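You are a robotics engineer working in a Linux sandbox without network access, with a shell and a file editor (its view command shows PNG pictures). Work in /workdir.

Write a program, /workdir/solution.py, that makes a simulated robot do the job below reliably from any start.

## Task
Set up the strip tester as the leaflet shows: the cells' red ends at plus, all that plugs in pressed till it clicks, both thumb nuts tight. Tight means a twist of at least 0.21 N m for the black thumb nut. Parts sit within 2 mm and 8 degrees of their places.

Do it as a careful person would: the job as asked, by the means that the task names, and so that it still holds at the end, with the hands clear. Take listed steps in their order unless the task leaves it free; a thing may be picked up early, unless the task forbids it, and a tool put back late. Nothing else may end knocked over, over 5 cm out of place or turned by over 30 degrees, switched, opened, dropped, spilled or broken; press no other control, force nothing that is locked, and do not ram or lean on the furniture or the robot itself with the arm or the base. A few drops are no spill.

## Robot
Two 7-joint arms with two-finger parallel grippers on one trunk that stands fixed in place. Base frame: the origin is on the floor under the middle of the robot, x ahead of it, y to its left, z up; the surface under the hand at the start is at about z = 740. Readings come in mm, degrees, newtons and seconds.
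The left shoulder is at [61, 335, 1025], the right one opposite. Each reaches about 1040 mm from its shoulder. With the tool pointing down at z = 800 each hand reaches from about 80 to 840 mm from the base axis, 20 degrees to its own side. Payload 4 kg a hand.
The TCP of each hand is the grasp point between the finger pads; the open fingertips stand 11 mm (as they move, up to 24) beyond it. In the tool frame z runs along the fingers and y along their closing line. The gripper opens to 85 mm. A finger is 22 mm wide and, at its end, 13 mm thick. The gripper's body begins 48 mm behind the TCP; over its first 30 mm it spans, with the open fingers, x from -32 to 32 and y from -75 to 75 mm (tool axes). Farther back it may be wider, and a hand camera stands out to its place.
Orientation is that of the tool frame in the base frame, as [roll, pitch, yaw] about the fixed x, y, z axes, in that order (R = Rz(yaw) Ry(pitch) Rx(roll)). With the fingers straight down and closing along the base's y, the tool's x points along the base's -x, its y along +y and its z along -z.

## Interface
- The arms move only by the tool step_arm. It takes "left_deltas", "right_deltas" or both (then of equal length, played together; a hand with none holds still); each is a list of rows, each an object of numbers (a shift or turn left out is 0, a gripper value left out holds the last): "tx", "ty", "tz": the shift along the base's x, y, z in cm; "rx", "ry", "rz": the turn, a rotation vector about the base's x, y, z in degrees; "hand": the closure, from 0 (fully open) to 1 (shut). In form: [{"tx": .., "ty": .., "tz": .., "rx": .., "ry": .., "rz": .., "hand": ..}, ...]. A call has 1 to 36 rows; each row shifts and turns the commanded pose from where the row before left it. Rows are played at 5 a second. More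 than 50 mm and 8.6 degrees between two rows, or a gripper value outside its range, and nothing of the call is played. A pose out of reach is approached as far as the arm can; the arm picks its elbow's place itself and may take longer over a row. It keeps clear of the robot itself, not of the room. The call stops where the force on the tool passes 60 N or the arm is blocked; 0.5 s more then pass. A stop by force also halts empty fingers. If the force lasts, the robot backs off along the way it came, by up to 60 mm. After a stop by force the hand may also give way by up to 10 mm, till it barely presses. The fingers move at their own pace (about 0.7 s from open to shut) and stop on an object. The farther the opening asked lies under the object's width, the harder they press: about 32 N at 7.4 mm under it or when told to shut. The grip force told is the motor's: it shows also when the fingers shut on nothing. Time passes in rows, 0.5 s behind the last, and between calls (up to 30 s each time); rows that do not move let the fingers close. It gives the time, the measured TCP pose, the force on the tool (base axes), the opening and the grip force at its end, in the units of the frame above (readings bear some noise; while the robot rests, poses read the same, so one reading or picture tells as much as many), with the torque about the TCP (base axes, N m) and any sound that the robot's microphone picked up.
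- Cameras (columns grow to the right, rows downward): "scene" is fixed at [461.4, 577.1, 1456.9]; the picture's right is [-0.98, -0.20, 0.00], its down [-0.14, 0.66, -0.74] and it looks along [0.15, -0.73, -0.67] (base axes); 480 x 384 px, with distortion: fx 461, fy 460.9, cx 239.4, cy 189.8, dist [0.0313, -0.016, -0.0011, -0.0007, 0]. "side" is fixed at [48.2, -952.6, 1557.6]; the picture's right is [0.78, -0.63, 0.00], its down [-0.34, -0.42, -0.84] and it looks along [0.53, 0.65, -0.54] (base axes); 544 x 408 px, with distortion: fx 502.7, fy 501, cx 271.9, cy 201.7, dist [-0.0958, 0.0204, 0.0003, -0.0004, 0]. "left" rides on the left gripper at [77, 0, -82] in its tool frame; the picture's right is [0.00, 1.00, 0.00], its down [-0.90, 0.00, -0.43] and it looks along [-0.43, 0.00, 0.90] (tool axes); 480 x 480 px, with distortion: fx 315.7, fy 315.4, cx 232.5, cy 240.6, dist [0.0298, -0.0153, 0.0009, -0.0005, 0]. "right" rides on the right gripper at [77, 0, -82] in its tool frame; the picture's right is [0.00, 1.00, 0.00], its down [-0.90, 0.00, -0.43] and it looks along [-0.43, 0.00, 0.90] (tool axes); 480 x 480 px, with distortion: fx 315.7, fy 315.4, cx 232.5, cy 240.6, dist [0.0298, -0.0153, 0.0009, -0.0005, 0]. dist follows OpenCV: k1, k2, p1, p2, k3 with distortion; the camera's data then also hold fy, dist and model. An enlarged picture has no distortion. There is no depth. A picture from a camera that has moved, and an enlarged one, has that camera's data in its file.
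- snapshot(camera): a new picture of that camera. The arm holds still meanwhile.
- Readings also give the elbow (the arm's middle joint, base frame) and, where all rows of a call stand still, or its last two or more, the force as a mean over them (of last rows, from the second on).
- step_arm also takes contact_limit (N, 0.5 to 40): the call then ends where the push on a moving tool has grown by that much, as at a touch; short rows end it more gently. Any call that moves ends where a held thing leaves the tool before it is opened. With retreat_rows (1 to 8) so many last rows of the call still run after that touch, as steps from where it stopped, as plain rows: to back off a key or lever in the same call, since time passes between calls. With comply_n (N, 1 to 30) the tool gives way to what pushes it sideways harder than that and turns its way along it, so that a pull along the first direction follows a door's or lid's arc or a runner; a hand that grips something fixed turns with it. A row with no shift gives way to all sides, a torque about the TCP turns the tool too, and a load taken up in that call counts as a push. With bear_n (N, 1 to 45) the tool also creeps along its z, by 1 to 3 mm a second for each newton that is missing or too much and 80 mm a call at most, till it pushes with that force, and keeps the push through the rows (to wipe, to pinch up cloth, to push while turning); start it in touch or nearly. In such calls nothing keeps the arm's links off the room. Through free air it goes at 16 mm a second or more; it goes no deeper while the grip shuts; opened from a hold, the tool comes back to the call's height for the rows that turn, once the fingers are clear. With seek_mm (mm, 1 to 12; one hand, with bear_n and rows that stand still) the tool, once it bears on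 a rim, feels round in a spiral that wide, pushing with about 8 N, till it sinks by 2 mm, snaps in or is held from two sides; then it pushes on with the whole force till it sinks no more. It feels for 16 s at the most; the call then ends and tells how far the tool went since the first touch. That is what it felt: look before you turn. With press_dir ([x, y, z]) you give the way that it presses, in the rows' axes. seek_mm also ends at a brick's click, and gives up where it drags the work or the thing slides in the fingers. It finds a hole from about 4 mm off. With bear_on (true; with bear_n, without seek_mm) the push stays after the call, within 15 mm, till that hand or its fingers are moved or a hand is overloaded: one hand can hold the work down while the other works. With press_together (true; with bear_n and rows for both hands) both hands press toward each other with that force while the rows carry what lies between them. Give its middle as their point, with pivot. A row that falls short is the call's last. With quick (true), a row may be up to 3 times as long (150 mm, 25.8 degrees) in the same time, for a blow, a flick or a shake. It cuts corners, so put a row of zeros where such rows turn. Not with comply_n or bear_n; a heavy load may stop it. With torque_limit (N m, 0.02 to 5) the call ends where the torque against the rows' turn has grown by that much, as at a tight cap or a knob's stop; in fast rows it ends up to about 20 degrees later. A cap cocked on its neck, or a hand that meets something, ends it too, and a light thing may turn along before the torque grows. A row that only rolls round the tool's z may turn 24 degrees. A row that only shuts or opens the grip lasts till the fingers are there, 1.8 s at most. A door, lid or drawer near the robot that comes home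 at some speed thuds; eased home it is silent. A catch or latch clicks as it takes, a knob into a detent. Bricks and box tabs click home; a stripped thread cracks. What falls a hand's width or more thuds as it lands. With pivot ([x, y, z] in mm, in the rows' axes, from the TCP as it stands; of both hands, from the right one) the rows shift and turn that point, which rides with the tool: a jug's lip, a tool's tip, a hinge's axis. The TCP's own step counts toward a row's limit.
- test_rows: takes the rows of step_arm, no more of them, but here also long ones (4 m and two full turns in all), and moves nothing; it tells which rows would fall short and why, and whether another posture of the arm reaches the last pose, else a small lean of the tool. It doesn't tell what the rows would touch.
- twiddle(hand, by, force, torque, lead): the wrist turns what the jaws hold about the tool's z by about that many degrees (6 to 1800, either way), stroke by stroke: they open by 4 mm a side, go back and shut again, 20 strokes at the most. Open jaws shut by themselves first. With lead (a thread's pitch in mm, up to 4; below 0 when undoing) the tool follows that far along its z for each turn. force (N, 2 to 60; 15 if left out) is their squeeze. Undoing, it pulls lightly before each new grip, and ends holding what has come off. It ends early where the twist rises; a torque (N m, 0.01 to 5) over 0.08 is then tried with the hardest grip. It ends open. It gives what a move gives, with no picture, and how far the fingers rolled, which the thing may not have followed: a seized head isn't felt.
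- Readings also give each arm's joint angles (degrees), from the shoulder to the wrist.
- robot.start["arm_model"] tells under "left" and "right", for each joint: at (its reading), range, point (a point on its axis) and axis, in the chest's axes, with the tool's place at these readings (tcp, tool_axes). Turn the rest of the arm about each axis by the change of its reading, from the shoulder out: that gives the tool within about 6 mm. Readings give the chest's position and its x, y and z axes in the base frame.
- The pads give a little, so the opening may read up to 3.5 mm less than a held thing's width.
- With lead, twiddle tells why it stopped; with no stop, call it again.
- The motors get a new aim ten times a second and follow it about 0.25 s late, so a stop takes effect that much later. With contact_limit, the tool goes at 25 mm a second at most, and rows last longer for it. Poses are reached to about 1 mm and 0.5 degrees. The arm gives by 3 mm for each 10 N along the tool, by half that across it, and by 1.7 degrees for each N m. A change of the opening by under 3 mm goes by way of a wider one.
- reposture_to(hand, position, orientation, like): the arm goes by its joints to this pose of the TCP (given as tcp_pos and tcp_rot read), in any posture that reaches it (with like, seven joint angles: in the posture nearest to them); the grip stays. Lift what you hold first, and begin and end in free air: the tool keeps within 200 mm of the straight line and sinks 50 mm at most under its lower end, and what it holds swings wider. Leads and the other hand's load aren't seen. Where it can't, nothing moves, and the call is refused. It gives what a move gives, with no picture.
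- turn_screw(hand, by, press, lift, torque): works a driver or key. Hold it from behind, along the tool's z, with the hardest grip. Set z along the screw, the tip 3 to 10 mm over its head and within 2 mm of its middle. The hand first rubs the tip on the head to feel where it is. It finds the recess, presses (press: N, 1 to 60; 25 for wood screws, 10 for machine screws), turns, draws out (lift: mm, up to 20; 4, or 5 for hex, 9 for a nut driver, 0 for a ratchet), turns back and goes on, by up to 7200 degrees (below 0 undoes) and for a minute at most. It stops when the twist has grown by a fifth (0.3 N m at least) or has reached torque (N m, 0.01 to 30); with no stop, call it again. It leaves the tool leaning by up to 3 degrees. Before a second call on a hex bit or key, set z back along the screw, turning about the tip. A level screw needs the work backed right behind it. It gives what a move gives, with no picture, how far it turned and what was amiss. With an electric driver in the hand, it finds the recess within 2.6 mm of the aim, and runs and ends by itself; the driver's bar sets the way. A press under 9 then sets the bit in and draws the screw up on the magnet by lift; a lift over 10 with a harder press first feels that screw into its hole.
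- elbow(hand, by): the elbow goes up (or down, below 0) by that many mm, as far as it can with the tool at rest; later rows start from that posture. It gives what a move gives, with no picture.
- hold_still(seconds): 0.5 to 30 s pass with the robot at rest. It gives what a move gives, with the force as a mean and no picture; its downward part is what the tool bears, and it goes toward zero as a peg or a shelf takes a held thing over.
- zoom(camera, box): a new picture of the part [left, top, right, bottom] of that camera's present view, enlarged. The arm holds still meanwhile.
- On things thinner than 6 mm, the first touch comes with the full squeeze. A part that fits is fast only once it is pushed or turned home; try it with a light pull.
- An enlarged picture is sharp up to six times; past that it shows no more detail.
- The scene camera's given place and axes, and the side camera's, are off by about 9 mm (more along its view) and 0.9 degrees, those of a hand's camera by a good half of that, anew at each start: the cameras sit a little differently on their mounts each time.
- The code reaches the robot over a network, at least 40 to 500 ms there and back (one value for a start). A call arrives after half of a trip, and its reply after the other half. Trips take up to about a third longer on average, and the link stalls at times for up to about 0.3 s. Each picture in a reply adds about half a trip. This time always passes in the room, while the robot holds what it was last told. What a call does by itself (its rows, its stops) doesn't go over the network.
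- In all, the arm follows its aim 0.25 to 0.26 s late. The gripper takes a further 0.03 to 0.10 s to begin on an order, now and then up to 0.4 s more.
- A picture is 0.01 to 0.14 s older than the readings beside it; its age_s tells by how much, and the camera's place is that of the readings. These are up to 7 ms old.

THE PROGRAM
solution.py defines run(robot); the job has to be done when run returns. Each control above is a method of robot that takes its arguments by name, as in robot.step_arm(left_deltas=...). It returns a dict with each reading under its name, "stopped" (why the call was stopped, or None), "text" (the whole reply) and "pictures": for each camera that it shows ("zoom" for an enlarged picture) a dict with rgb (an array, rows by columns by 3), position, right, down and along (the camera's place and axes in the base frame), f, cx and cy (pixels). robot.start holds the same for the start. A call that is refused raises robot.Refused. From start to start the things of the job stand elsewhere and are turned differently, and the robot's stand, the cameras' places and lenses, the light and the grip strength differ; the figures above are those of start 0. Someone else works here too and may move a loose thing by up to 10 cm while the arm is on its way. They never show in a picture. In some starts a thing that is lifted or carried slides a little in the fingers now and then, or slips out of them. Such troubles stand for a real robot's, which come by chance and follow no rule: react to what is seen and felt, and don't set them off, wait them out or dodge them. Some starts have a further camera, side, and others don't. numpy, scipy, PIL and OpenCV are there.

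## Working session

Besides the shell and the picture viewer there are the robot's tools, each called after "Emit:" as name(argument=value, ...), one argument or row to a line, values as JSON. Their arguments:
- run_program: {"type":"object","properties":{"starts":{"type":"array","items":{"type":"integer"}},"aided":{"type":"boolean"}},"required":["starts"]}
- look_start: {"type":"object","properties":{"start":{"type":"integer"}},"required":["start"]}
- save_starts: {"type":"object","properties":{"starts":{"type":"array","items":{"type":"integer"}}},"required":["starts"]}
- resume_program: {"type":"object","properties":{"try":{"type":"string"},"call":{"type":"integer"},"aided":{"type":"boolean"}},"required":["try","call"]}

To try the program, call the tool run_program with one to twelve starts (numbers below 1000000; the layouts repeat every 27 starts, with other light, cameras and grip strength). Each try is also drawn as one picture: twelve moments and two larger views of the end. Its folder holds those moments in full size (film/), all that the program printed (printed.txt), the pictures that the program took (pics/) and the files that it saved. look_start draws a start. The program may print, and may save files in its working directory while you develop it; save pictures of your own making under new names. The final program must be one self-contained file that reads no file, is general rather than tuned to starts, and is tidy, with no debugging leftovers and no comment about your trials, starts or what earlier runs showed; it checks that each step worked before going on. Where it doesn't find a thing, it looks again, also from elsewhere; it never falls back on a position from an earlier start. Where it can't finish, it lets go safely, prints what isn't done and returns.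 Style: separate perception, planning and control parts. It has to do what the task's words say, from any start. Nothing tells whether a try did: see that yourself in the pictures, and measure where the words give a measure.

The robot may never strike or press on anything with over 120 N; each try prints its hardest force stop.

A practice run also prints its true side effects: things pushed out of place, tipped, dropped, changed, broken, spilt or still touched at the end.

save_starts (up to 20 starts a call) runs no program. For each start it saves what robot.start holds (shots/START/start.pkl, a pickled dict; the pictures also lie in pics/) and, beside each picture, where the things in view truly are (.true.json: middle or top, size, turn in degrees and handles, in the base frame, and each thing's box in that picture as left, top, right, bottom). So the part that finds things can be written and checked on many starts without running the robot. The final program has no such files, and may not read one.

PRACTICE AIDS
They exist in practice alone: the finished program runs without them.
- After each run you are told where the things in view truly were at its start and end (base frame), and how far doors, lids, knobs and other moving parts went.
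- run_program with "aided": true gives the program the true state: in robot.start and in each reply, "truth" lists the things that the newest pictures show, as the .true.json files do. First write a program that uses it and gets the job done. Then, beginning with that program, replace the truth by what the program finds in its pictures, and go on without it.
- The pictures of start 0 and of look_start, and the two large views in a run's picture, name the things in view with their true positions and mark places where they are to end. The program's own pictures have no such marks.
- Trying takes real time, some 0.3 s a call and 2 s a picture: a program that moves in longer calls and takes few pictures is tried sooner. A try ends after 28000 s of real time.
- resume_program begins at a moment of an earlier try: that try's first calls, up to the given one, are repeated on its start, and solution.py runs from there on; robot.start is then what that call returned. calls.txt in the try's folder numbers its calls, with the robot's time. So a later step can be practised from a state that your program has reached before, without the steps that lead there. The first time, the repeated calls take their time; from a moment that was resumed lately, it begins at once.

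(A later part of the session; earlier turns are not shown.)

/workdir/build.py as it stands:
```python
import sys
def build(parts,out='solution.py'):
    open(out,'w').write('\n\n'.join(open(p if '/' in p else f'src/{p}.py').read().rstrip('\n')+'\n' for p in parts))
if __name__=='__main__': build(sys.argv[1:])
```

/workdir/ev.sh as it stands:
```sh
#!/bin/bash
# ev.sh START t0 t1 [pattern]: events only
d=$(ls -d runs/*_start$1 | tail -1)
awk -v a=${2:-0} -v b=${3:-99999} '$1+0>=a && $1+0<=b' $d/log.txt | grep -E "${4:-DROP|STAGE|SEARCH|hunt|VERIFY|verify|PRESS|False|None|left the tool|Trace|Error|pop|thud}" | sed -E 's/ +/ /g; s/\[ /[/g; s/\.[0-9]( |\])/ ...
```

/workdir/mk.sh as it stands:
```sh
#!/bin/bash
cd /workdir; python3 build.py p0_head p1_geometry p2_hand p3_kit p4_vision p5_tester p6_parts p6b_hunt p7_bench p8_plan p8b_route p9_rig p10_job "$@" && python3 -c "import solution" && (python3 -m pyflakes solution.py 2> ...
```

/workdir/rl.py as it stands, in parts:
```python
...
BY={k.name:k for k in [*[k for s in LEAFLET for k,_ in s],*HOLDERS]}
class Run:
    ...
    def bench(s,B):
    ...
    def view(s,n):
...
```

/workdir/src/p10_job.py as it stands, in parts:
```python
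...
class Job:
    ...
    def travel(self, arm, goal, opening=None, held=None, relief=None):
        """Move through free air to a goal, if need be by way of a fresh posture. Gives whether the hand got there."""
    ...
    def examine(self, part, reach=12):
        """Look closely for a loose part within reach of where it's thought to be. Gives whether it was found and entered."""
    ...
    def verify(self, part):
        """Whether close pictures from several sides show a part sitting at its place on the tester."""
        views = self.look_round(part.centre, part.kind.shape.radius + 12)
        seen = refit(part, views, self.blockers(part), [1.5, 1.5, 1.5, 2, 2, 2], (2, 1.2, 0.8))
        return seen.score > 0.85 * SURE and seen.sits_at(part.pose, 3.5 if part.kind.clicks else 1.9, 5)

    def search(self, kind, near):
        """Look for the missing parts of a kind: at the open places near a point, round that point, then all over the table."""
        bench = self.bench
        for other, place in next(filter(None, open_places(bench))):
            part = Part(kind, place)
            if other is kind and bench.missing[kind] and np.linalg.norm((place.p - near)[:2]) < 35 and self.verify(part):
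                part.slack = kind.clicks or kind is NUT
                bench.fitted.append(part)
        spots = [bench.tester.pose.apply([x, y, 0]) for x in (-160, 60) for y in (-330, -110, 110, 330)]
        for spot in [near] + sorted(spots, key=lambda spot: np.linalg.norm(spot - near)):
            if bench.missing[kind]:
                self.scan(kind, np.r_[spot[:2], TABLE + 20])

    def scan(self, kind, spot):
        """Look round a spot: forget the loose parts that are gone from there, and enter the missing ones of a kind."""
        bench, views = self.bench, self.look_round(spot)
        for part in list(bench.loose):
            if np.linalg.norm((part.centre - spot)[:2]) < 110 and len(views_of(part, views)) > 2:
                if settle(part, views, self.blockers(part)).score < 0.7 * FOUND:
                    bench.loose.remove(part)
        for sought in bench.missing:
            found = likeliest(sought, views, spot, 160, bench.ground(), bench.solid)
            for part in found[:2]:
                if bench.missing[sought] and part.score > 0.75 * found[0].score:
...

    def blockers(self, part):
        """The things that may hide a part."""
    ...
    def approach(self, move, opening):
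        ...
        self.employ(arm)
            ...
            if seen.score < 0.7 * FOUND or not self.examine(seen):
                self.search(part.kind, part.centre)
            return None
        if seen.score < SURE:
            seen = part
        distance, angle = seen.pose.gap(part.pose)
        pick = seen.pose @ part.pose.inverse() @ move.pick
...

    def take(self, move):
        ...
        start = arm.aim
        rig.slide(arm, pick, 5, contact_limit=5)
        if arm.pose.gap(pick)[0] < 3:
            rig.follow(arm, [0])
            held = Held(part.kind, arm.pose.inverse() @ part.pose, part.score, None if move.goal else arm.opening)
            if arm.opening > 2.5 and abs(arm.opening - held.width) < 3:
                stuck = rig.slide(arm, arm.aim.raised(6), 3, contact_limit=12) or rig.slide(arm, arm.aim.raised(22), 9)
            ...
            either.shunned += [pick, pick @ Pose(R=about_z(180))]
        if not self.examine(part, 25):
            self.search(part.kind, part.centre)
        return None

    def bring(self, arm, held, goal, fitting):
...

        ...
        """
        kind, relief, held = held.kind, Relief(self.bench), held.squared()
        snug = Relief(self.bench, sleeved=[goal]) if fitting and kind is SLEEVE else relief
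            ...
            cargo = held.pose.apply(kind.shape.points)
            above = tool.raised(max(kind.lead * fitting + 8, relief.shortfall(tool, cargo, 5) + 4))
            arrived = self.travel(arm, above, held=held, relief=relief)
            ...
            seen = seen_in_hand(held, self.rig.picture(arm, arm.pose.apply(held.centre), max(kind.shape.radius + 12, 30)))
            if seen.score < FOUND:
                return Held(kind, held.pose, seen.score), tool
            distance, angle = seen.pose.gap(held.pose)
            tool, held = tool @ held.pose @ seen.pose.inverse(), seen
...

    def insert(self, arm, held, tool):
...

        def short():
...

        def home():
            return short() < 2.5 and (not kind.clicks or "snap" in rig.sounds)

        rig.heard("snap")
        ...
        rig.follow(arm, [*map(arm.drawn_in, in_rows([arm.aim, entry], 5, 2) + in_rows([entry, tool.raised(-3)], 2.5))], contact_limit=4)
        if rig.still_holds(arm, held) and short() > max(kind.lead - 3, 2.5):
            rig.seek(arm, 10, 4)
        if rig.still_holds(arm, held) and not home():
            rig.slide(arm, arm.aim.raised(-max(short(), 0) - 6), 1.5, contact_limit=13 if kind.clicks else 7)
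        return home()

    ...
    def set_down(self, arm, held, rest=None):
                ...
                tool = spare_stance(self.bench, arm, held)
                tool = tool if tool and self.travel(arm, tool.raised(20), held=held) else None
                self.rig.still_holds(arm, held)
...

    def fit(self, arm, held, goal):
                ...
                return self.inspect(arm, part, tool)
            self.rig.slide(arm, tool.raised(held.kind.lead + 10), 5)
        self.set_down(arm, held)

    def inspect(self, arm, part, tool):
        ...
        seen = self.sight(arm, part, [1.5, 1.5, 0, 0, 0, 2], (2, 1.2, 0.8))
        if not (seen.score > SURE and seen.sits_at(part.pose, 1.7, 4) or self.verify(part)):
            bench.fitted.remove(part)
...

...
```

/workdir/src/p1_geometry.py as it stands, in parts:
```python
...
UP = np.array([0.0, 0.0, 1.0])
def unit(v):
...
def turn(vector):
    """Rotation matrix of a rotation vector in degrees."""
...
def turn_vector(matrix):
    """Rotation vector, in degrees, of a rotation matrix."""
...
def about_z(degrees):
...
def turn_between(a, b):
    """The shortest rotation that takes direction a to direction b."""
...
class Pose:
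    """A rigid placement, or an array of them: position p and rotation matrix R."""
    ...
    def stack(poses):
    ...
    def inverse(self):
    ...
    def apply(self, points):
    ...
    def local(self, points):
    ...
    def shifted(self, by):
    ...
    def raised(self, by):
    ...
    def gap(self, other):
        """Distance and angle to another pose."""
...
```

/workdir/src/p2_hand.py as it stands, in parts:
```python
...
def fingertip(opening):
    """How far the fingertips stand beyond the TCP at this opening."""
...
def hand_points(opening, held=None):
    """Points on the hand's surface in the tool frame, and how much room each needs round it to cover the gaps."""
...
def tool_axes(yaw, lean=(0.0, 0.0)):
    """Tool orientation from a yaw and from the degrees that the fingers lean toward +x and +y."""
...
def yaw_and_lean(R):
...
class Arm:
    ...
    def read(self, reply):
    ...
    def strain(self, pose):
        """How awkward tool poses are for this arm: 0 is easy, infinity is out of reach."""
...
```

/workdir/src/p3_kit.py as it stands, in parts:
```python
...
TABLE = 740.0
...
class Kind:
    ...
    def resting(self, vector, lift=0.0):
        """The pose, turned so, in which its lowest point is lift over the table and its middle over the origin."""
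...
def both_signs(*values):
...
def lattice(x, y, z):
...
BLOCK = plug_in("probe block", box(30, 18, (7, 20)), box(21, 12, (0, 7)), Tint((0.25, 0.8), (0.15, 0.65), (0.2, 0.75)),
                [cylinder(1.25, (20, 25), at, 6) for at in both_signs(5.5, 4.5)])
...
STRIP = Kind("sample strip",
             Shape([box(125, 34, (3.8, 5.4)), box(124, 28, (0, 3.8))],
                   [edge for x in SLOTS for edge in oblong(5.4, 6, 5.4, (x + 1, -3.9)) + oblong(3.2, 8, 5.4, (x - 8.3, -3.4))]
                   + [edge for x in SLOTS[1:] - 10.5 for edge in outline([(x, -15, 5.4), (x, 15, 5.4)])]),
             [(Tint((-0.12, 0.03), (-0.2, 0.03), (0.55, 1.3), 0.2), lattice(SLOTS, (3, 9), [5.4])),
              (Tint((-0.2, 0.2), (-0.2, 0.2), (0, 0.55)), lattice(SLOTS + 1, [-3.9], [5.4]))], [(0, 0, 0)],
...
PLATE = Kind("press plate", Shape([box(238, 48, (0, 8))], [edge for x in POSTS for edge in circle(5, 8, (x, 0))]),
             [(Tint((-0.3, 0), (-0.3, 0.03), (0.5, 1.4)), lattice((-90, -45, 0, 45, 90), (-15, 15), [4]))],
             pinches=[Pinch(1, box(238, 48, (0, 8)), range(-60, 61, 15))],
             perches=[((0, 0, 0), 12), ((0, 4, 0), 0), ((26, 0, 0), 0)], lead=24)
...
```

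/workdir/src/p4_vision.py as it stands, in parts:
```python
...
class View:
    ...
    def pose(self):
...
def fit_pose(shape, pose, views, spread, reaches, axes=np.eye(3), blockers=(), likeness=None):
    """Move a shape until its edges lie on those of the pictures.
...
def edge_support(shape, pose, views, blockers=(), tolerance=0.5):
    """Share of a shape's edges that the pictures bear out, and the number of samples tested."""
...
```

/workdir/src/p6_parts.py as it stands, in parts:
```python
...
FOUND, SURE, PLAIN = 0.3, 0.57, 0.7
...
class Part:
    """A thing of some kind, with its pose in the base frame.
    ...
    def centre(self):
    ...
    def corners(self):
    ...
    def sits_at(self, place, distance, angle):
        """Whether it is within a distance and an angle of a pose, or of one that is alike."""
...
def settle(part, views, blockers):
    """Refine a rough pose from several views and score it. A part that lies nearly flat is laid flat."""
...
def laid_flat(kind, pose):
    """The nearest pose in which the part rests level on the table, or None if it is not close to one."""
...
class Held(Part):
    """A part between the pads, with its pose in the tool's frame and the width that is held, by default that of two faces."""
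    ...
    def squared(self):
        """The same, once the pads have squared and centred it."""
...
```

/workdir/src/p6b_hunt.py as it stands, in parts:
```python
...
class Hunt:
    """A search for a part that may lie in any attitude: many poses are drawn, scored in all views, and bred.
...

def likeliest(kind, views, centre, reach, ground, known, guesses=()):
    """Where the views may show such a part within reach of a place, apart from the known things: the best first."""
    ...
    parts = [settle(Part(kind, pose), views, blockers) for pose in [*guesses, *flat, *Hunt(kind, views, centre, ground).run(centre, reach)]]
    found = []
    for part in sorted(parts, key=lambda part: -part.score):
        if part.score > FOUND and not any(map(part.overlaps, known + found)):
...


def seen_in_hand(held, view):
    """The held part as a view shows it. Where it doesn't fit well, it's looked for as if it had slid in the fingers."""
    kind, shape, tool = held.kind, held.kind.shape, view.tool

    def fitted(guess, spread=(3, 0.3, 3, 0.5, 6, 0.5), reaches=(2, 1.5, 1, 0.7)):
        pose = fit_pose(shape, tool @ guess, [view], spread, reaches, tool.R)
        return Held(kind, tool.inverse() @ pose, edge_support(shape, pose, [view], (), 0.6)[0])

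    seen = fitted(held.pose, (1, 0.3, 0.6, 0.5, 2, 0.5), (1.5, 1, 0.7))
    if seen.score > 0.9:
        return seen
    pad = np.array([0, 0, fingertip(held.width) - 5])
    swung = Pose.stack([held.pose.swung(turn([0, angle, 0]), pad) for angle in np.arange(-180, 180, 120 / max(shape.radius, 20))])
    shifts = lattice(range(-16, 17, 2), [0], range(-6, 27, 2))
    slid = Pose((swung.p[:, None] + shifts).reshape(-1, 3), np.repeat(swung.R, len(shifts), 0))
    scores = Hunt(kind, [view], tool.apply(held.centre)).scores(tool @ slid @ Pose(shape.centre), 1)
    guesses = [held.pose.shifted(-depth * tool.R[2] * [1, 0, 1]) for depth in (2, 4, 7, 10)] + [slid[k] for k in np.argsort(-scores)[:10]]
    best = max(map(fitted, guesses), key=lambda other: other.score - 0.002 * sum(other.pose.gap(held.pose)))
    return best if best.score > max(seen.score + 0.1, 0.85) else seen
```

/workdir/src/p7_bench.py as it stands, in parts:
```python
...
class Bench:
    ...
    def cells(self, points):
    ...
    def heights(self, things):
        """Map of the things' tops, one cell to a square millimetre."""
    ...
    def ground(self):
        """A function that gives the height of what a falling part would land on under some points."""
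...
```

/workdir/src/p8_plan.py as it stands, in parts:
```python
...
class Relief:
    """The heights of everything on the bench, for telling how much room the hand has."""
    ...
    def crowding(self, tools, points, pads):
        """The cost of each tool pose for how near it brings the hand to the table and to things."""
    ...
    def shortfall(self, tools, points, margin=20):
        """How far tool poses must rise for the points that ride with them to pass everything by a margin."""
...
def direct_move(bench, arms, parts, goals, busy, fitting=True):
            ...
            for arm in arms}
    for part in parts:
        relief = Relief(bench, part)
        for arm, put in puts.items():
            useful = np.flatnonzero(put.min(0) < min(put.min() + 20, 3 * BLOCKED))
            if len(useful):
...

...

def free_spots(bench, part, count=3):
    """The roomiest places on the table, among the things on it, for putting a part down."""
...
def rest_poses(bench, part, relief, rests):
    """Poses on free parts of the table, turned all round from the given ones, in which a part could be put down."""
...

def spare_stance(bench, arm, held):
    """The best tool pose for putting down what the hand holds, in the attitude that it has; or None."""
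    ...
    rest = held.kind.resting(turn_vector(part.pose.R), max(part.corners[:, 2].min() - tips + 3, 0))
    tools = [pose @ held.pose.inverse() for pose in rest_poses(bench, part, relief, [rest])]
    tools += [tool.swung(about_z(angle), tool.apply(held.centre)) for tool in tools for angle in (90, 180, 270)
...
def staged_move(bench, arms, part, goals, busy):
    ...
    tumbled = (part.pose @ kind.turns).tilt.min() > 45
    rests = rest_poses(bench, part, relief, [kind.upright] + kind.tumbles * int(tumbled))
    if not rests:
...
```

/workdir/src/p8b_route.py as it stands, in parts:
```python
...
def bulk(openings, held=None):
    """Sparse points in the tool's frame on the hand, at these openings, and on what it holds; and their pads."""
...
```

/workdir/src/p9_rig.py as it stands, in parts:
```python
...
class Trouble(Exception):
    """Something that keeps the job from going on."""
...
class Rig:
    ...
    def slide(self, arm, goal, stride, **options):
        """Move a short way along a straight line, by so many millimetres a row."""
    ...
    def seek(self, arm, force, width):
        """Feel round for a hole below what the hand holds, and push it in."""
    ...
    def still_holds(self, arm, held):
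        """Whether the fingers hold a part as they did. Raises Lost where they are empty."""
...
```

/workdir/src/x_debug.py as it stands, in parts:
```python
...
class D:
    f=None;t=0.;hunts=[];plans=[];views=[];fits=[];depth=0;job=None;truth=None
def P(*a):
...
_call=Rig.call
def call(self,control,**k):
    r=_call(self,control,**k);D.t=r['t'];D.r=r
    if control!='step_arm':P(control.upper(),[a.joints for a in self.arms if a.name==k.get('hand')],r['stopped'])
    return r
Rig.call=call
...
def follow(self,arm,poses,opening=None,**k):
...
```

View /workdir/v/a.png

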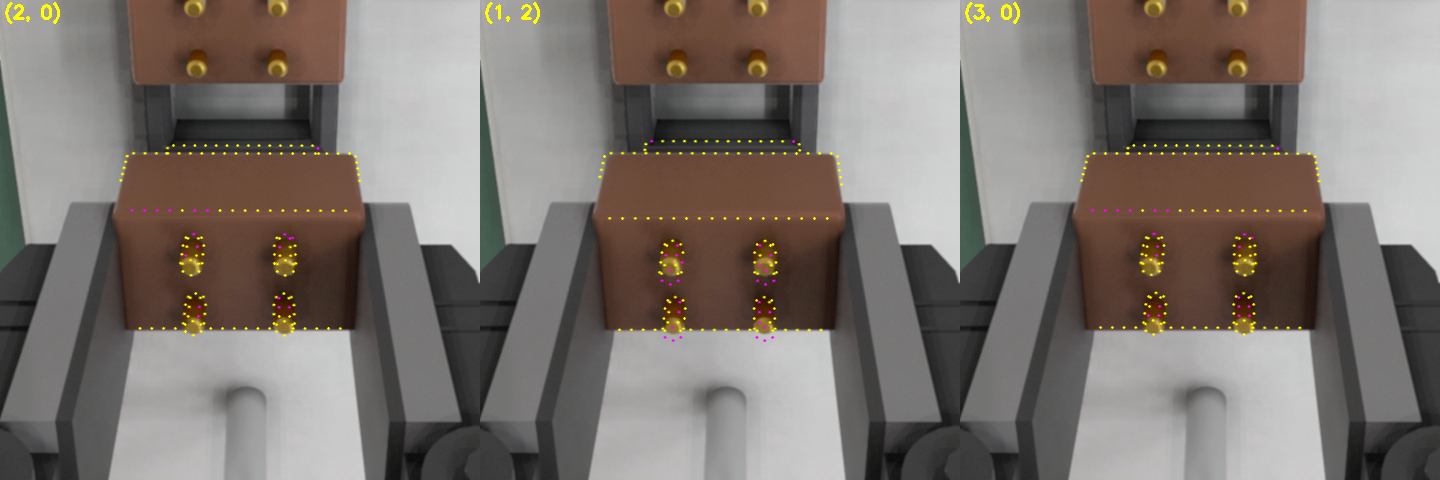

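```bash
cd /workdir && grep -h -E "inhand probe|insert [LR]|seek|cl=13|contact_limit=13" runs/017_start114/log.txt | sed -E 's/stopped in row ([0-9]+) \((left|right) hand\):/r\1/; s/contact_limit/cl/; s/ +/ /g; s/\[ /[/g' | head -24 | cut -c1-150; echo; cat runs/01[578]*/log.txt | grep -E " insert [LR]" | grep -E "w(30|18|17|29)" | sed -E 's/.* e \[ *([-0-9.]+) +([-0-9.]+) +([-0-9.]+)\].*contact_limit=4(.*)/\3\4/; s/STOP.*TOUCH/T/; s/HEARD://' | sort -n | tr '\n' ';'
```

```text
 142.8 ~ inhand probe block v19 s0.74 n1 [0.6 0.0 0.2][0.0 -0.2 -0.0]
 145.7 . insert R 7 [509.4 -88.2 815.7] y-90 l[0 0] e [0.2 -0.7 7.2] 0.2 F [-0.4 -0.5 -0.6] T [1 3 1] w30.1/42 sw8 cl=4 STOP:r6 TOUCH
 147.8 . seek R 3 [509.1 -87.9 811.3] y-90 l[0 -1] e [-0.3 0.3 -4.4] 0.9 F [0.4 -0.1 0.2] T [-1 2 3] w30.1/42 sw8 bear_n=10 seek_mm=4 STOP:r3 it sank 
 169.9 ~ inhand probe block v22 s0.80 n1 [0.7 0.1 0.2][0.0 -0.2 0.1]
 173.1 . insert R 10 [509.0 -113.0 818.0] y-90 l[0 0] e [-0.1 1.0 10.9] 0.3 F [0.1 1.5 -0.5] T [9 0 -3] w30.1/42 sw9 cl=4 STOP:r7 TOUCH
 175.7 . seek R 3 [509.1 -113.2 813.3] y-90 l[0 1] e [0.1 -0.2 -4.7] 0.9 F [0.3 0.3 -0.2] T [1 -1 3] w30.1/42 sw10 bear_n=10 seek_mm=4 STOP:r3 it sank
 178.1 . slide R 7 [509.1 -113.2 813.3] y-90 l[0 1] e [0.0 0.0 9.2] 0.1 F [-0.3 0.3 0.6] T [1 1 -1] w30.1/42 sw9 cl=13 STOP:r7 TOUCH
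 181.3 ~ inhand probe block v23 s0.86 n1 [0.1 0.1 -0.1][0.1 -0.2 0.1]
 184.4 . insert R 10 [509.8 -113.4 818.4] y-90 l[0 0] e [0.7 0.7 11.4] 0.2 F [-0.2 -0.2 0.8] T [0 1 0] w30.1/42 sw9 cl=4 STOP:r7 TOUCH
 187.5 . seek R 3 [509.1 -113.2 813.3] y-90 l[0 1] e [-0.7 0.2 -5.1] 1.0 F [-0.1 0.2 0.7] T [2 0 4] w30.1/42 sw10 bear_n=10 seek_mm=4 STOP:r3 it sank 
 189.8 . slide R 7 [509.1 -113.2 813.3] y-90 l[0 1] e [0.0 0.0 9.3] 0.0 F [-0.3 0.2 0.6] T [1 -4 3] w30.1/42 sw10 cl=13 STOP:r6 TOUCH
 196.2 ~ inhand probe block v24 s0.62 n1 [1.1 0.0 0.1][0.1 -1.2 -0.1]
 227.7 ~ inhand probe block v26 s0.98 n1 [0.1 0.1 0.0][0.1 -0.1 -0.0]
 231.1 . insert R 10 [509.5 -113.3 813.7] y-90 l[0 0] e [0.3 -0.6 7.7] 0.4 F [-0.3 -0.2 -0.3] T [0 3 0] w30.2/42 sw11 cl=4 STOP:r9 TOUCH
 233.3 . seek R 3 [508.9 -112.6 809.2] y-90 l[0 0] e [-0.6 0.7 -4.5] 0.3 F [0.1 0.1 -0.9] T [-4 -1 2] w30.2/42 sw11 bear_n=10 seek_mm=4 STOP:r3 it san
 255.9 ~ inhand probe block v29 s0.99 n1 [-0.1 0.1 -0.0][0.1 -0.7 0.1]
 259.8 . insert R 10 [508.8 -137.1 809.7] y-90 l[0 10] e [-0.4 0.3 3.0] 0.4 F [0.2 1.7 -1.2] T [-31 4 1] w30.2/42 sw16 cl=4 STOP:r10 TOUCH HEARD:snap
 282.5 ~ inhand probe block v32 s0.98 n1 [-0.2 0.0 0.0][0.1 0.1 -0.0]
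 285.9 . insert R 10 [509.5 -154.7 814.3] y-90 l[0 0] e [0.3 0.3 8.0] 0.1 F [-0.6 -0.5 -0.2] T [-2 2 3] w30.2/41 sw12 cl=4 STOP:r9 TOUCH
 288.4 . seek R 3 [508.9 -154.8 809.4] y-90 l[0 0] e [-0.6 -0.1 -4.9] 0.3 F [-0.8 -0.3 0.4] T [-1 -4 2] w30.2/41 sw12 bear_n=10 seek_mm=4 STOP:r3 it s
 315.7 ~ inhand probe block v35 s0.97 n1 [-0.1 0.1 -0.1][0.0 -0.8 0.1]
 319.1 . insert R 10 [508.6 -183.2 815.6] y90 l[0 19] e [-0.7 0.7 7.9] 0.3 F [-0.6 0.3 -0.7] T [-6 1 0] w30.0/42 sw4 cl=4 STOP:r8 TOUCH
 321.7 . seek R 3 [509.0 -184.1 810.5] y90 l[0 20] e [0.4 -0.9 -5.1] 0.4 F [0.0 0.2 0.4] T [-5 -1 0] w30.0/41 sw4 bear_n=10 seek_mm=4 STOP:r3 it sank 
 351.8 ~ inhand probe block v38 s0.98 n1 [0.0 0.1 -0.1][0.0 -0.7 0.0]

1.8 T;2.7 T;2.8 T snap;2.8 T snap;2.9 T snap;2.9 T snap;3.0 T;3.0 T snap;3.0 T snap;3.0 T snap;3.1 T;3.1 T;3.1 T snap;3.1 T snap;3.1 T snap;3.1 T snap;3.1 T snap;3.1 T snap;3.2 T snap;3.4 T snap;3.5 T snap;3.9 T snap;5.6 T;5.8 T;6.1 T;6.6 T;6.9 T;7.2 T;7.2 T;7.5 T;7.5 T;7.5 T;7.6 T;7.7 T;7.8 T;7.9 T;7.9 T;7.9 T;8.0 T;8.1 T;8.3 T;8.6 T;8.8 T;8.8 T;9.8 T;9.8 T;9.8 T;9.9 T;10.0 T;10.1 T;10.1 T;10.1 T;10.1 T;10.2 T;10.2 T;10.2 T;10.3 T;10.3 T;10.9 T;11.4 T;39.0 T;
```

```bash
cd /workdir && export OMP_NUM_THREADS=1 OPENBLAS_NUM_THREADS=1; cat > t_x.py <<'E'
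exec(open('rl.py').read())
r=Run('113');b=r.b;arm=r.arms['left'];p=Part(STRIP,Pose(*r.L['hunts'][18]['found'][0][:2]))
T=Pose([604.5,-27.7,803.8],tool_axes(-102,(-10,-11)));held=Held(STRIP,T.inverse()@p.pose,1,33.9);arm.pose=T.raised(28);arm.opening=33.9
relief,part=Relief(b),Part(STRIP,arm.pose@held.pose)
tips=arm.pose.apply(hand_points(34)[0])[:,2].min();print(part.corners[:,2].min(),tips,free_spots(b,part))
rest=STRIP.resting(turn_vector(part.pose.R),max(part.corners[:,2].min()-tips+3,0));R=rest_poses(b,part,relief,[rest]);print(len(R))
tools=Pose.stack([q@held.pose.inverse() for q in R]);print(arm.strain(tools.raised(20)),relief.crowding(tools,*bulk([34,46])),tools.apply(bulk([34,46])[0][None])[...,2].min(1))
E
python3 t_x.py
```

```text
800.0204057594095 803.6706448539907 [array([407, -51]), array([403,  88]), array([567, 206])]
0Traceback (most recent call last):
  File "/workdir/t_x.py", line 7, in <module>
    tools=Pose.stack([q@held.pose.inverse() for q in R]);print(arm.strain(tools.raised(20)),relief.crowding(tools,*bulk([34,46])),tools.apply(bulk([34,46])[0][None])[...,2].min(1))
                                                                          ~~~~~~~~~~~~^^^^
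  File "src/p1_geometry.py", line 85, in raised
    return Pose(self.p + by * UP, self.R)
                ~~~~~~~^~~~~~~~~
ValueError: operands could not be broadcast together with shapes (0,) (3,) 
```

```bash
cd /workdir && ./ev.sh 122 1240 6000 "TAKE|examine -> True|SEARCH|SET_DOWN|take ->" | head -30; grep -E "hunt#[0-9]+ .* r12" runs/018_start122/log.txt | grep -E "s0\.(5[5-9]|[6-9])" | sed -E 's/ +/ /g; s/\[ /[/g; s/\.[0-9]( |\])/\1/g; s/sample //g' | tail -8 | cut -c1-120
```

```text
1283 examine -> True
1322 TAKE <move 17 L <strip [441 232 750] t117 h-90 s0.58> pick [425 218 781] y105 l[23 39] w8 to None STAGE>
1363 SEARCH strip [441 232 750]
1438 examine -> True
1438 take -> None
1438 TAKE <move 17 L <strip [441 202 750] t116 h-90 s0.59> pick [436 201 784] y-90 l[0 0] w10 to None STAGE>
1488 SEARCH strip [441 202 750]
1695 examine -> True
1695 take -> None
1695 TAKE <move 18 L <strip [441 244 750] t117 h-90 s0.61> pick [425 263 779] y-105 l[22 -39] w8 to None STAGE>
1756 SEARCH strip [441 244 750]
1855 examine -> True
1855 take -> None
1855 TAKE <move 16 L <strip [427 72 754] t114 h-90 s0.58> pick [412 67 781] y-90 l[30 0] w8 to None STAGE>
1919 SEARCH strip [427 72 754]
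1992 examine -> True
1992 take -> None
1992 TAKE <move 16 L <strip [581 34 760] t124 h-90 s0.58> pick [558 34 786] y-90 l[45 0] w8 to None STAGE>
2053 SEARCH strip [581 34 760]
2496 examine -> True
2496 take -> None
2496 TAKE <move 16 R <strip [499 -278 756] t100 h90 s0.64> pick [502 -275 791] y-90 l[0 0] w8 to None STAGE>
2556 SEARCH strip [500 -279 756]
2824 examine -> True
2824 take -> None
2824 TAKE <move 17 L <strip [439 -80 749] t129 h-90 s0.58> pick [417 -79 772] y90 l[45 0] w8 to None STAGE>
2883 examine -> True
2883 take -> None
2883 TAKE <move 15 L <strip [427 -72 755] t112 h-90 s0.64> pick [417 -75 787] y90 l[15 0] w8 to None STAGE>
2935 examine -> True
2296 hunt#45 v279+4 r12 21s <strip [716 115 781] t29 h-83 s0.56> <strip [711 114 783] t12 h99 s0.44>
2496 hunt#51 v303+4 r12 13s <strip [499 -278 756] t100 h90 s0.64> <strip [515 -278 757] t122 h-90 s0.59> <strip [510 -27
2824 hunt#60 v340+4 r12 14s <strip [439 -80 749] t129 h-90 s0.58> <strip [425 -35 755] t119 h-89 s0.48> <strip [443 -40 
3220 hunt#69 v380+4 r12 15s <strip [580 34 762] t122 h-90 s0.57> <strip [580 31 762] t122 h-90 s0.54> <strip [580 31 762
3246 hunt#70 v384+4 r12 22s <strip [716 115 780] t27 h-82 s0.58> <strip [714 136 781] t30 h-82 s0.48> <strip [729 101 79
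3686 hunt#82 v433+4 r12 14s <strip [441 249 750] t115 h-90 s0.56> <strip [441 249 750] t115 h-90 s0.56> <strip [441 243 
4378 hunt#101 v521+4 r12 19s <strip [793 119 788] t101 h90 s0.68> <strip [794 109 787] t101 h90 s0.67> <strip [787 89 79
5261 hunt#126 v622+4 r12 14s <strip [515 -301 752] t120 h-90 s0.61> <strip [515 -280 750] t124 h-90 s0.60> <strip [525 -
```

```bash
cd /workdir && export OMP_NUM_THREADS=1 OPENBLAS_NUM_THREADS=1; python3 - <<'E'
s=open('src/p6b_hunt.py').read()
s=s.replace('''def likeliest(''','''def steady(part, ground):
    """Whether the part's middle lies between the places where it touches the ground."""
    overturn = Pose([0, 0, 2000], turn([180, 0, 0]))
    under = Part(part.kind, overturn @ part.pose).tops
    under = overturn.local(under[under[:, 2] > 0])
    below = np.max([ground(under + [x, y, 0]) for x, y in both_signs(3, 3)], axis=0)
    touching = under[under[:, 2] - below < 3, :2].astype(np.float32)
    return len(touching) > 0 and cv2.pointPolygonTest(cv2.convexHull(touching), tuple(part.centre[:2]), True) > -2


def likeliest(''')
s=s.replace('''    found = []
    for part in sorted(parts, key=lambda part: -part.score):''','''    for part in parts:
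        part.score *= 1 if steady(part, ground) else 0.78
    found = []
    for part in sorted(parts, key=lambda part: -part.score):''')
s=s.replace('''    best = max(map(fitted, guesses), key=lambda other: other.score - 0.002 * sum(other.pose.gap(held.pose)))
    return best if best.score > max(seen.score + 0.1, 0.85) else seen
''','''    return max([seen, *[other for other in map(fitted, guesses) if other.score > 0.85]],
               key=lambda other: other.score + 0.04 * (other is seen) - min(0.007 * sum(other.pose.gap(held.pose)), 0.3))
''')
open('src/p6b_hunt.py','w').write(s)
E
cat > t_x.py <<'E'
exec(open('rl.py').read())
for d in('113','122'):
    r=Run(d)
    for n,h in enumerate(r.L['hunts']):
        if h['found'] and h['reach']<100 and h['found'][0][2]>.5:
            b=r.bench(h['bench']);p=Part(BY[h['kind']],Pose(*h['found'][0][:2]));print(f"{n}{h['kind'][-5:]} {h['found'][0][2]:.2f}t{p.pose.tilt:.0f}{'+' if steady(p,b.ground()) else '-'}",end='; ')
    print()
E
python3 t_x.py; python3 t_ih.py | grep -v "^132"
```

```text
0block 0.95t0+; 2block 0.84t90+; 3block 0.86t90+; 5 stop 0.56t100+; 8 stop 0.95t90+; 10 stop 0.96t44+; 12strip 0.85t15+; 13 stop 0.98t0+; 15strip 0.83t1+; 16strip 0.87t13+; 18strip 0.84t14+; 
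1block 0.99t0+; 3block 0.97t0+; 5 stop 0.92t90+; 6 stop 0.86t90+; 7 stop 0.97t90+; 8 stop 0.89t90+; 9 stop 0.95t90+; 14strip 0.52t36+; 20strip 0.58t117+; 21strip 0.51t119+; 23strip 0.59t116+; 24strip 0.54t119+; 26strip 0.52t124+; 30strip 0.61t117+; 33strip 0.54t120+; 34strip 0.58t114+; 35strip 0.57t131-; 37strip 0.58t124+; 40strip 0.57t127+; 45strip 0.56t29+; 46strip 0.51t118+; 51strip 0.64t100+; 52strip 0.57t125+; 54strip 0.54t116-; 60strip 0.58t129+; 61strip 0.64t112-; 62strip 0.57t121+; 63strip 0.58t122+; 64strip 0.56t122+; 66strip 0.50t128+; 69strip 0.57t122+; 70strip 0.58t27+; 73strip 0.53t121+; 82strip 0.56t115+; 83strip 0.50t112+; 86strip 0.54t113+; 90strip 0.51t97+; 94strip 0.53t135-; 101strip 0.68t101+; 113strip 0.54t116+; 126strip 0.61t120-; 
114 22 probe block old0.80 new0.98 n148 [-0.4  0.1  3.2] [ 0. -3. -0.] 0.6s
114 23 probe block old0.86 new0.98 n148 [-1.3  0.1  3.2] [ 0. -3. -0.] 0.6s
114 24 probe block old0.62 new0.98 n153 [-1.6  0.1  6. ] [ 0. -3.  0.] 0.6s
121 48 spacer sleeve old0.95 new0.96 n51 [ 1.6 -0.1 -2.4] [ 0. -1. -0.] 0.7s
121 57 thumb nut old0.76 new0.78 n82 [ 0.4 -0.1 -0. ] [-0. -1. -0.] 0.7s
121 63 cell old0.83 new1.00 n59 [-0.4 -0.   2.8] [-0.  1. -0.] 0.7s
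113 36 probe block old0.87 new0.96 n141 [-1.4 -0.   1.5] [ 0. -2. -0.] 0.6s
113 58 probe block old0.89 new0.96 n143 [-1.   0.1  1.1] [ 0. -3.  0.] 0.7s
113 106 end stop old0.18 new0.94 n204 [-6.7  0.  23.2] [-0. 10.  0.] 0.7s
113 107 end stop old0.14 new0.96 n203 [-8.1 -0.  22.8] [-0.  5.  0.] 0.7s
122 53 probe block old0.97 new0.95 n141 [-0.   0.3  3.2] [ 0. -0.  0.] 0.6s
122 62 probe block old0.80 new0.77 n125 [-0.2  0.1  0.1] [ 0.  0. -0.] 0.6s
probe block 69 0.25 0.26 0.29 0.29 0.31 0.31 0.35 0.35 0.36
end stop 13 0.91 0.92 0.93 0.93 0.93 0.94 0.96 0.96 0.97
sample strip 2 0.86 0.88
spacer sleeve 4 0.81 0.91 0.92 0.96
press plate 1 0.94
thumb nut 2 0.78 0.96
cell 2 0.91 1.0
fuse 1 0.97
relay 1 0.98
green lamp 1 0.95
red lamp 1 0.95
```

```bash
cd /workdir && export OMP_NUM_THREADS=1 OPENBLAS_NUM_THREADS=1; python3 - <<'E'
s=open('src/p6b_hunt.py').read()
s=s.replace('''    below = np.max([ground(under + [x, y, 0]) for x, y in both_signs(3, 3)], axis=0)
    touching = under[under[:, 2] - below < 3, :2].astype(np.float32)
    return len(touching) > 0 and cv2.pointPolygonTest(cv2.convexHull(touching), tuple(part.centre[:2]), True) > -2
''','''    gaps = under[:, 2] - np.array([ground(under + [x, y, 0]) for x, y in both_signs(3, 3)])
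    touching = under[gaps.min(0) < 3, :2].astype(np.float32)
    return (len(touching) > 0 and gaps.max(0).min() > -3
            and cv2.pointPolygonTest(cv2.convexHull(touching), tuple(part.centre[:2]), True) > -2)
''').replace('''"""Whether the part's middle lies between the places where it touches the ground."""''','''"""Whether the part rests on the ground without sinking in, with its middle between the places where it touches."""''')
a=s.index('def seen_in_hand')
s=s[:a]+'''def seen_in_hand(held, view):
    """The held part as a view shows it. Where it doesn't fit well, it's looked for as if it had slid in the fingers."""
    kind, shape, tool = held.kind, held.kind.shape, view.tool
    down = unit(-tool.R[2] * [1, 0, 1])
    axes = tool.R @ turn_between(UP, down)

    def fitted(guess, across, along, swing):
        pose = fit_pose(shape, tool @ guess, [view], [across, 0.3, along, 0.5, swing, 0.5], (1.5, 1, 0.7), axes)
        support, samples = edge_support(shape, pose, [view], (), 0.6)
        return Held(kind, tool.inverse() @ pose, support if samples > 15 else 1.0)

    def merit(other):
        shift = other.centre - held.centre
        return other.score - min(0.01 * (other.pose.gap(held.pose)[1] + abs(shift @ down) + 6 * np.linalg.norm(np.cross(shift, down))), 0.3)

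    seen = fitted(held.pose, 1, 0.6, 2)
    if seen.score > 0.92:
        return seen
    pad = np.array([0, 0, fingertip(held.width) - 5])
    swung = Pose.stack([held.pose.swung(turn([0, angle, 0]), pad) for angle in np.arange(-180, 180, 120 / max(shape.radius, 20))])
    shifts = lattice(range(-16, 17, 2), [0], range(-6, 27, 2))
    slid = Pose((swung.p[:, None] + shifts).reshape(-1, 3), np.repeat(swung.R, len(shifts), 0))
    scores = Hunt(kind, [view], tool.apply(held.centre)).scores(tool @ slid @ Pose(shape.centre), 1)
    others = ([fitted(held.pose.shifted(depth * down), 0.3, 1, 2) for depth in (2, 4, 6, 8, 10, 13)]
              + [fitted(slid[k], 3, 3, 6) for k in np.argsort(-scores)[:10]])
    return max([seen, *[other for other in others if other.score > 0.85]], key=merit)
'''
open('src/p6b_hunt.py','w').write(s)
E
python3 t_x.py; python3 t_ih.py | grep -v "^132"
```

```text
0block 0.95t0+; 2block 0.84t90+; 3block 0.86t90+; 5 stop 0.56t100+; 8 stop 0.95t90+; 10 stop 0.96t44+; 12strip 0.85t15+; 13 stop 0.98t0+; 15strip 0.83t1+; 16strip 0.87t13+; 18strip 0.84t14+; 
1block 0.99t0+; 3block 0.97t0+; 5 stop 0.92t90+; 6 stop 0.86t90+; 7 stop 0.97t90+; 8 stop 0.89t90+; 9 stop 0.95t90+; 14strip 0.52t36-; 20strip 0.58t117-; 21strip 0.51t119-; 23strip 0.59t116-; 24strip 0.54t119-; 26strip 0.52t124-; 30strip 0.61t117-; 33strip 0.54t120-; 34strip 0.58t114+; 35strip 0.57t131-; 37strip 0.58t124-; 40strip 0.57t127-; 45strip 0.56t29+; 46strip 0.51t118-; 51strip 0.64t100+; 52strip 0.57t125+; 54strip 0.54t116-; 60strip 0.58t129-; 61strip 0.64t112-; 62strip 0.57t121-; 63strip 0.58t122-; 64strip 0.56t122-; 66strip 0.50t128-; 69strip 0.57t122-; 70strip 0.58t27-; 73strip 0.53t121-; 82strip 0.56t115-; 83strip 0.50t112-; 86strip 0.54t113-; 90strip 0.51t97+; 94strip 0.53t135-; 101strip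 0.68t101-; 113strip 0.54t116-; 126strip 0.61t120-; 
114 19 probe block old0.74 new0.94 n140 [0.  0.  1.8] [ 0.  0. -0.] 1.0s
114 22 probe block old0.80 new0.93 n146 [0.  0.  2.7] [ 0.  0. -0.] 0.5s
114 23 probe block old0.86 new0.97 n148 [-0.9  0.1  2.7] [ 0. -3.  0.] 0.6s
114 24 probe block old0.62 new0.98 n153 [-1.6  0.1  6. ] [ 0. -3.  0.] 0.5s
121 57 thumb nut old0.76 new0.78 n82 [ 0.4 -0.1 -0. ] [-0. -1. -0.] 0.7s
121 63 cell old0.83 new0.99 n57 [-0.   0.   2.1] [-0.  1. -0.] 0.7s
121 66 cell old0.90 new1.00 n59 [-0.4  0.   2.5] [ 0.  1. -0.] 0.5s
113 58 probe block old0.89 new0.96 n143 [-1.   0.1  1.1] [ 0. -3.  0.] 0.5s
113 106 end stop old0.18 new0.94 n204 [-6.8  0.  23.3] [-0.  9.  0.] 0.6s
113 107 end stop old0.14 new0.97 n203 [-7.8 -0.  22.6] [-0.  6.  0.] 0.7s
122 53 probe block old0.97 new0.94 n141 [0.4 0.3 2.5] [0. 0. 0.] 0.6s
122 62 probe block old0.80 new0.77 n125 [-0.2  0.1  0.1] [ 0.  0. -0.] 0.5s
probe block 69 0.26 0.26 0.29 0.29 0.3 0.32 0.35 0.35 0.36
end stop 13 0.92 0.93 0.93 0.93 0.94 0.95 0.96 0.96 0.97
sample strip 2 0.88 0.89
spacer sleeve 4 0.81 0.88 0.91 0.92
press plate 1 0.93
thumb nut 2 0.78 0.96
cell 2 0.99 1.0
fuse 1 0.97
relay 1 0.81
green lamp 1 0.95
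red lamp 1 0.9
```

```bash
cd /workdir && export OMP_NUM_THREADS=1 OPENBLAS_NUM_THREADS=1; python3 - <<'E'
def sub(f,*pairs):
    s=open(f).read()
    for a,b in zip(pairs[::2],pairs[1::2]):
        assert s.count(a)==1,(f,a,s.count(a))
        s=s.replace(a,b)
    open(f,'w').write(s)
open('sub.py','w').write('''def sub(f,*pairs):
    s=open(f).read()
    for a,b in zip(pairs[::2],pairs[1::2]):
        assert s.count(a)==1,(f,a,s.count(a))
        s=s.replace(a,b)
    open(f,'w').write(s)
def cut(f,a,b,new):
    s=open(f).read();i=s.index(a);j=s.index(b,i) if b else len(s)
    open(f,'w').write(s[:i]+new+s[j:])
''')
exec(open('sub.py').read())
sub('src/p6b_hunt.py',"part.score *= 1 if steady(part, ground) else 0.78","part.score *= 1 if laid_flat(kind, part.pose) else 0.87 if steady(part, ground) else 0.75")
cut('src/p8_plan.py','def free_spots','def spare_stance','''def rest_poses(bench, part, rests):
    """Poses in which a part could be put down: the given ones, turned all round, on the roomiest spots among the things."""
    kind, things = part.kind, [thing for thing in bench.fixed + bench.loose if thing is not part]
    free = np.maximum(bench.heights(things), bench.clutter) == 0
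    within = np.zeros(bench.SIZE, np.uint8)
    cv2.fillConvexPoly(within, cv2.convexHull(np.stack(bench.cells(bench.extent)[::-1], 1)), 1)
    room = np.minimum(cv2.distanceTransform(free.astype(np.uint8), cv2.DIST_L2, 3),
                      cv2.distanceTransform(within, cv2.DIST_L2, 3) * 2 + 15 * within)
    spots = 5 * np.argwhere(room[::5, ::5] > 12) + bench.corner
    poses, alike = [], []
    for rest, heading in itertools.product(rests, range(0, 360, 30)):
        pose = Pose(R=about_z(heading)) @ rest
        if len(spots) and not any(np.abs(R - pose.R).max((1, 2)).min() < 1e-3 for R in alike):
            alike.append(pose.R @ kind.turns.R)
            space = room[bench.cells(spots[:, None] + pose.apply(kind.body)[:, :2])].min(1)
            merit = np.minimum(space, 40) - 0.04 * np.linalg.norm(spots - bench.tester.pose.apply([-170, 0, 0])[:2], axis=1)
            merit[space < 6] = -np.inf
            for _ in range(3):
                if np.isfinite(merit.max()):
                    poses.append(pose.shifted([*spots[merit.argmax()], 0]))
                    merit[np.linalg.norm(spots - spots[merit.argmax()], axis=1) < 110] = -np.inf
    return poses


''')
sub('src/p8_plan.py',"rest_poses(bench, part, relief, [rest])","rest_poses(bench, part, [rest])","rest_poses(bench, part, relief, [kind.upright]","rest_poses(bench, part, [kind.upright]")
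J='src/p10_job.py'
sub(J,"seen.sits_at(part.pose, 3.5 if part.kind.clicks else 1.9, 5)","seen.sits_at(part.pose, 3.5 if part.kind.clicks else 2.7, 5)",
"seen.sits_at(part.pose, 1.7, 4)","seen.sits_at(part.pose, 2.2, 4)",
'''        """Look round a spot: forget the loose parts that are gone from there, and enter the missing ones of a kind."""''',
'''        """Look round a spot: check the loose parts that should be there, and enter the missing ones that are."""''',
"def scan(self, kind, spot):\n","def scan(self, spot):\n",
"self.scan(kind, np.r_[spot[:2], TABLE + 20])","self.scan(np.r_[spot[:2], TABLE + 20])",
'''                if settle(part, views, self.blockers(part)).score < 0.7 * FOUND:
                    bench.loose.remove(part)
''','''                seen = settle(part, views, self.blockers(part))
                if seen.score < 0.7 * FOUND or seen.score < 0.6 * part.score:
                    bench.loose.remove(part)
                elif seen.score > SURE and not seen.sits_at(part.pose, 1.5, 3):
                    bench.loose[bench.loose.index(part)] = seen
''',
'''        rig.slide(arm, pick, 5, contact_limit=5)
        if arm.pose.gap(pick)[0] < 3:
            rig.follow(arm, [0])
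            held = Held(part.kind, arm.pose.inverse() @ part.pose, part.score, None if move.goal else arm.opening)
''','''        if not rig.slide(arm, pick, 5, contact_limit=5) and arm.pose.gap(pick)[0] > 1.8:
            rig.slide(arm, pick, 2, contact_limit=5)
        if arm.pose.gap(pick)[0] < 3:
            rig.follow(arm, [0])
            held = Held(part.kind, arm.pose.inverse() @ part.pose, part.score, None if move.goal else arm.opening)
            held.examined = part.examined
''','''        if not self.examine(part, 25):
            self.search(part.kind, part.centre)
        return None
''','''        self.search(part.kind, part.centre)
        return None
''',
"kind, relief, held = held.kind, Relief(self.bench), held.squared()","kind, relief, examined, held = held.kind, Relief(self.bench), held.examined, held.squared()",
"tool.raised(max(kind.lead * fitting + 8, relief.shortfall(tool, cargo, 5) + 4))","tool.raised(max(kind.lead * fitting + 18, relief.shortfall(tool, cargo, 5) + 14))",
'''            if seen.score < FOUND:
                return Held(kind, held.pose, seen.score), tool
''','''            if seen.score < SURE:
                return held, tool if examined or not fitting else None
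''',
'''            return short() < 2.5 and (not kind.clicks or "snap" in rig.sounds)
''','''            return "snap" in rig.sounds and short() < 7 if kind.clicks else short() < 2.5
''',
'''        if rig.still_holds(arm, held) and short() > max(kind.lead - 3, 2.5):
            rig.seek(arm, 10, 4)
        if rig.still_holds(arm, held) and not home():
            rig.slide(arm, arm.aim.raised(-max(short(), 0) - 6), 1.5, contact_limit=13 if kind.clicks else 7)
''','''        if rig.still_holds(arm, held) and not home() and (kind.clicks or short() > kind.lead - 3):
            rig.seek(arm, 10, 4)
        if rig.still_holds(arm, held) and not home():
            rig.slide(arm, arm.aim.raised(-max(short(), 0) - 8), 1.5, contact_limit=16 if kind.clicks else 7)
''',
"self.travel(arm, tool.raised(20), held=held)","self.travel(arm, tool.raised(30), held=held)",
"self.rig.slide(arm, tool.raised(held.kind.lead + 10), 5)","self.rig.slide(arm, tool.raised(held.kind.lead + 18), 5)",
)
sub('src/x_debug.py',"    r=_call(self,control,**k);D.t=r['t'];D.r=r\n","    r=_call(self,control,**k);D.t=r['t'];D.r=r\n    if D.t>D.cap and not D.over: D.over=True;raise Trouble('practice time cap')\n","f=None;t=0.;","f=None;cap=2100;over=False;t=0.;")
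E
cat > t_x.py <<'E'
exec(open('rl.py').read())
r=Run('113');b=r.b;arm=r.arms['left'];p=Part(STRIP,Pose(*r.L['hunts'][18]['found'][0][:2]))
T=Pose([604.5,-27.7,803.8],tool_axes(-102,(-10,-11)));held=Held(STRIP,T.inverse()@p.pose,1,33.9);arm.pose=T.raised(28);arm.opening=33.9
t=time.time();s=spare_stance(b,arm,held);print(s.p,yaw_and_lean(s.R),time.time()-t)
print([q.p.round() for q in rest_poses(b,Part(BLOCK,p.pose),[BLOCK.upright])][:6],len(rest_poses(b,Part(PLATE,p.pose),[PLATE.upright])))
E
python3 t_x.py; cat t_plan.py
```

```text
[ 411.32 -112.93  771.78] (np.float64(-102.00000000000003), array([-10., -11.])) 0.3337986469268799
[array([405., -50., 740.]), array([400., 100., 740.]), array([570., 210., 740.]), array([405., -50., 740.]), array([400.,  95., 740.]), array([570., 205., 740.])] 0
exec(open('t_bench.py').read().rsplit("if __name__",1)[0])
def frontier(step,todo):
    if step[0][0] is not BLOCK or len(todo)==len(step):return todo
    i=[step.index(t) for t in step if t not in todo]
    return [t for t in todo if step.index(t) in(min(i)-1,max(i)+1)]
for k in sys.argv[1:]:
    b,arms=make_bench(k);T=b.tester.pose;busy=None;t0=time.time();print('layout',k,T.p[:2].round(),end=': ')
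    for step in LEAFLET:
        todo=list(step);n=0
        while todo and n<12:
            n+=1;fr=frontier(step,todo);kind=fr[0][0]
            if kind is BLOCK and len(todo)==6: fr=[min(todo,key=lambda t:abs((T@t[1]).p[1]))]
            fr=[t for t in fr if t[0] is kind];goals=[T@t[1] for t in fr]
            m=best_move(b,arms,[p for p in b.loose if p.kind is kind],goals,busy)
            if m is None: print('NONE',kind.name);break
            busy=m.arm;b.loose.remove(m.part)
            g=m.part.pose.inverse()@m.pick
            from copy import copy
            gs=grasps_of(kind);al=(Pose.stack([m.part.pose])[0]@kind.turns)[:,None]@gs.poses[None];d=np.linalg.norm(al.p-m.pick.p,axis=-1)+np.abs(al.R-m.pick.R).sum((-1,-2))*10
            gi=np.unravel_index(d.argmin(),d.shape);c,tl=stances(m.arm,kind,m.goal,gs[[gi[1]]],Relief(b),m.fitting);tip=((tl[0]@gs.poses[gi[1]].inverse())@kind.turns).tilt.min()
            if m.cost>9: print(f"[put{c[0]:.0f} q{gs.costs[gi[1]]:.1f} tip{tip:.0f} lean{angle_between(tl.R[0,:,2],-UP):.0f}]",end='')
            print(f"{kind.name.split()[-1][:3]}{m.arm.name[0].upper()}{'' if m.fitting else '*'}{m.cost:.1f}/{angle_between(m.pick.R[:,2],-UP):.0f}°w{m.width:.0f}",end=' ',flush=True)
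            if m.fitting: b.fitted.append(Part(kind,m.goal));todo.remove(fr[goals.index(m.goal)])
            else: b.loose.append(Part(kind,m.goal))
    print(round(time.time()-t0),'s')
```

```bash
cd /workdir && python3 - <<'E'
exec(open('sub.py').read())
sub('src/p10_job.py',"if seen.score < 0.7 * FOUND or seen.score < 0.6 * part.score:","if seen.score < 1.25 * FOUND:")
E
./mk.sh x_debug
```

```text
(no output)
```

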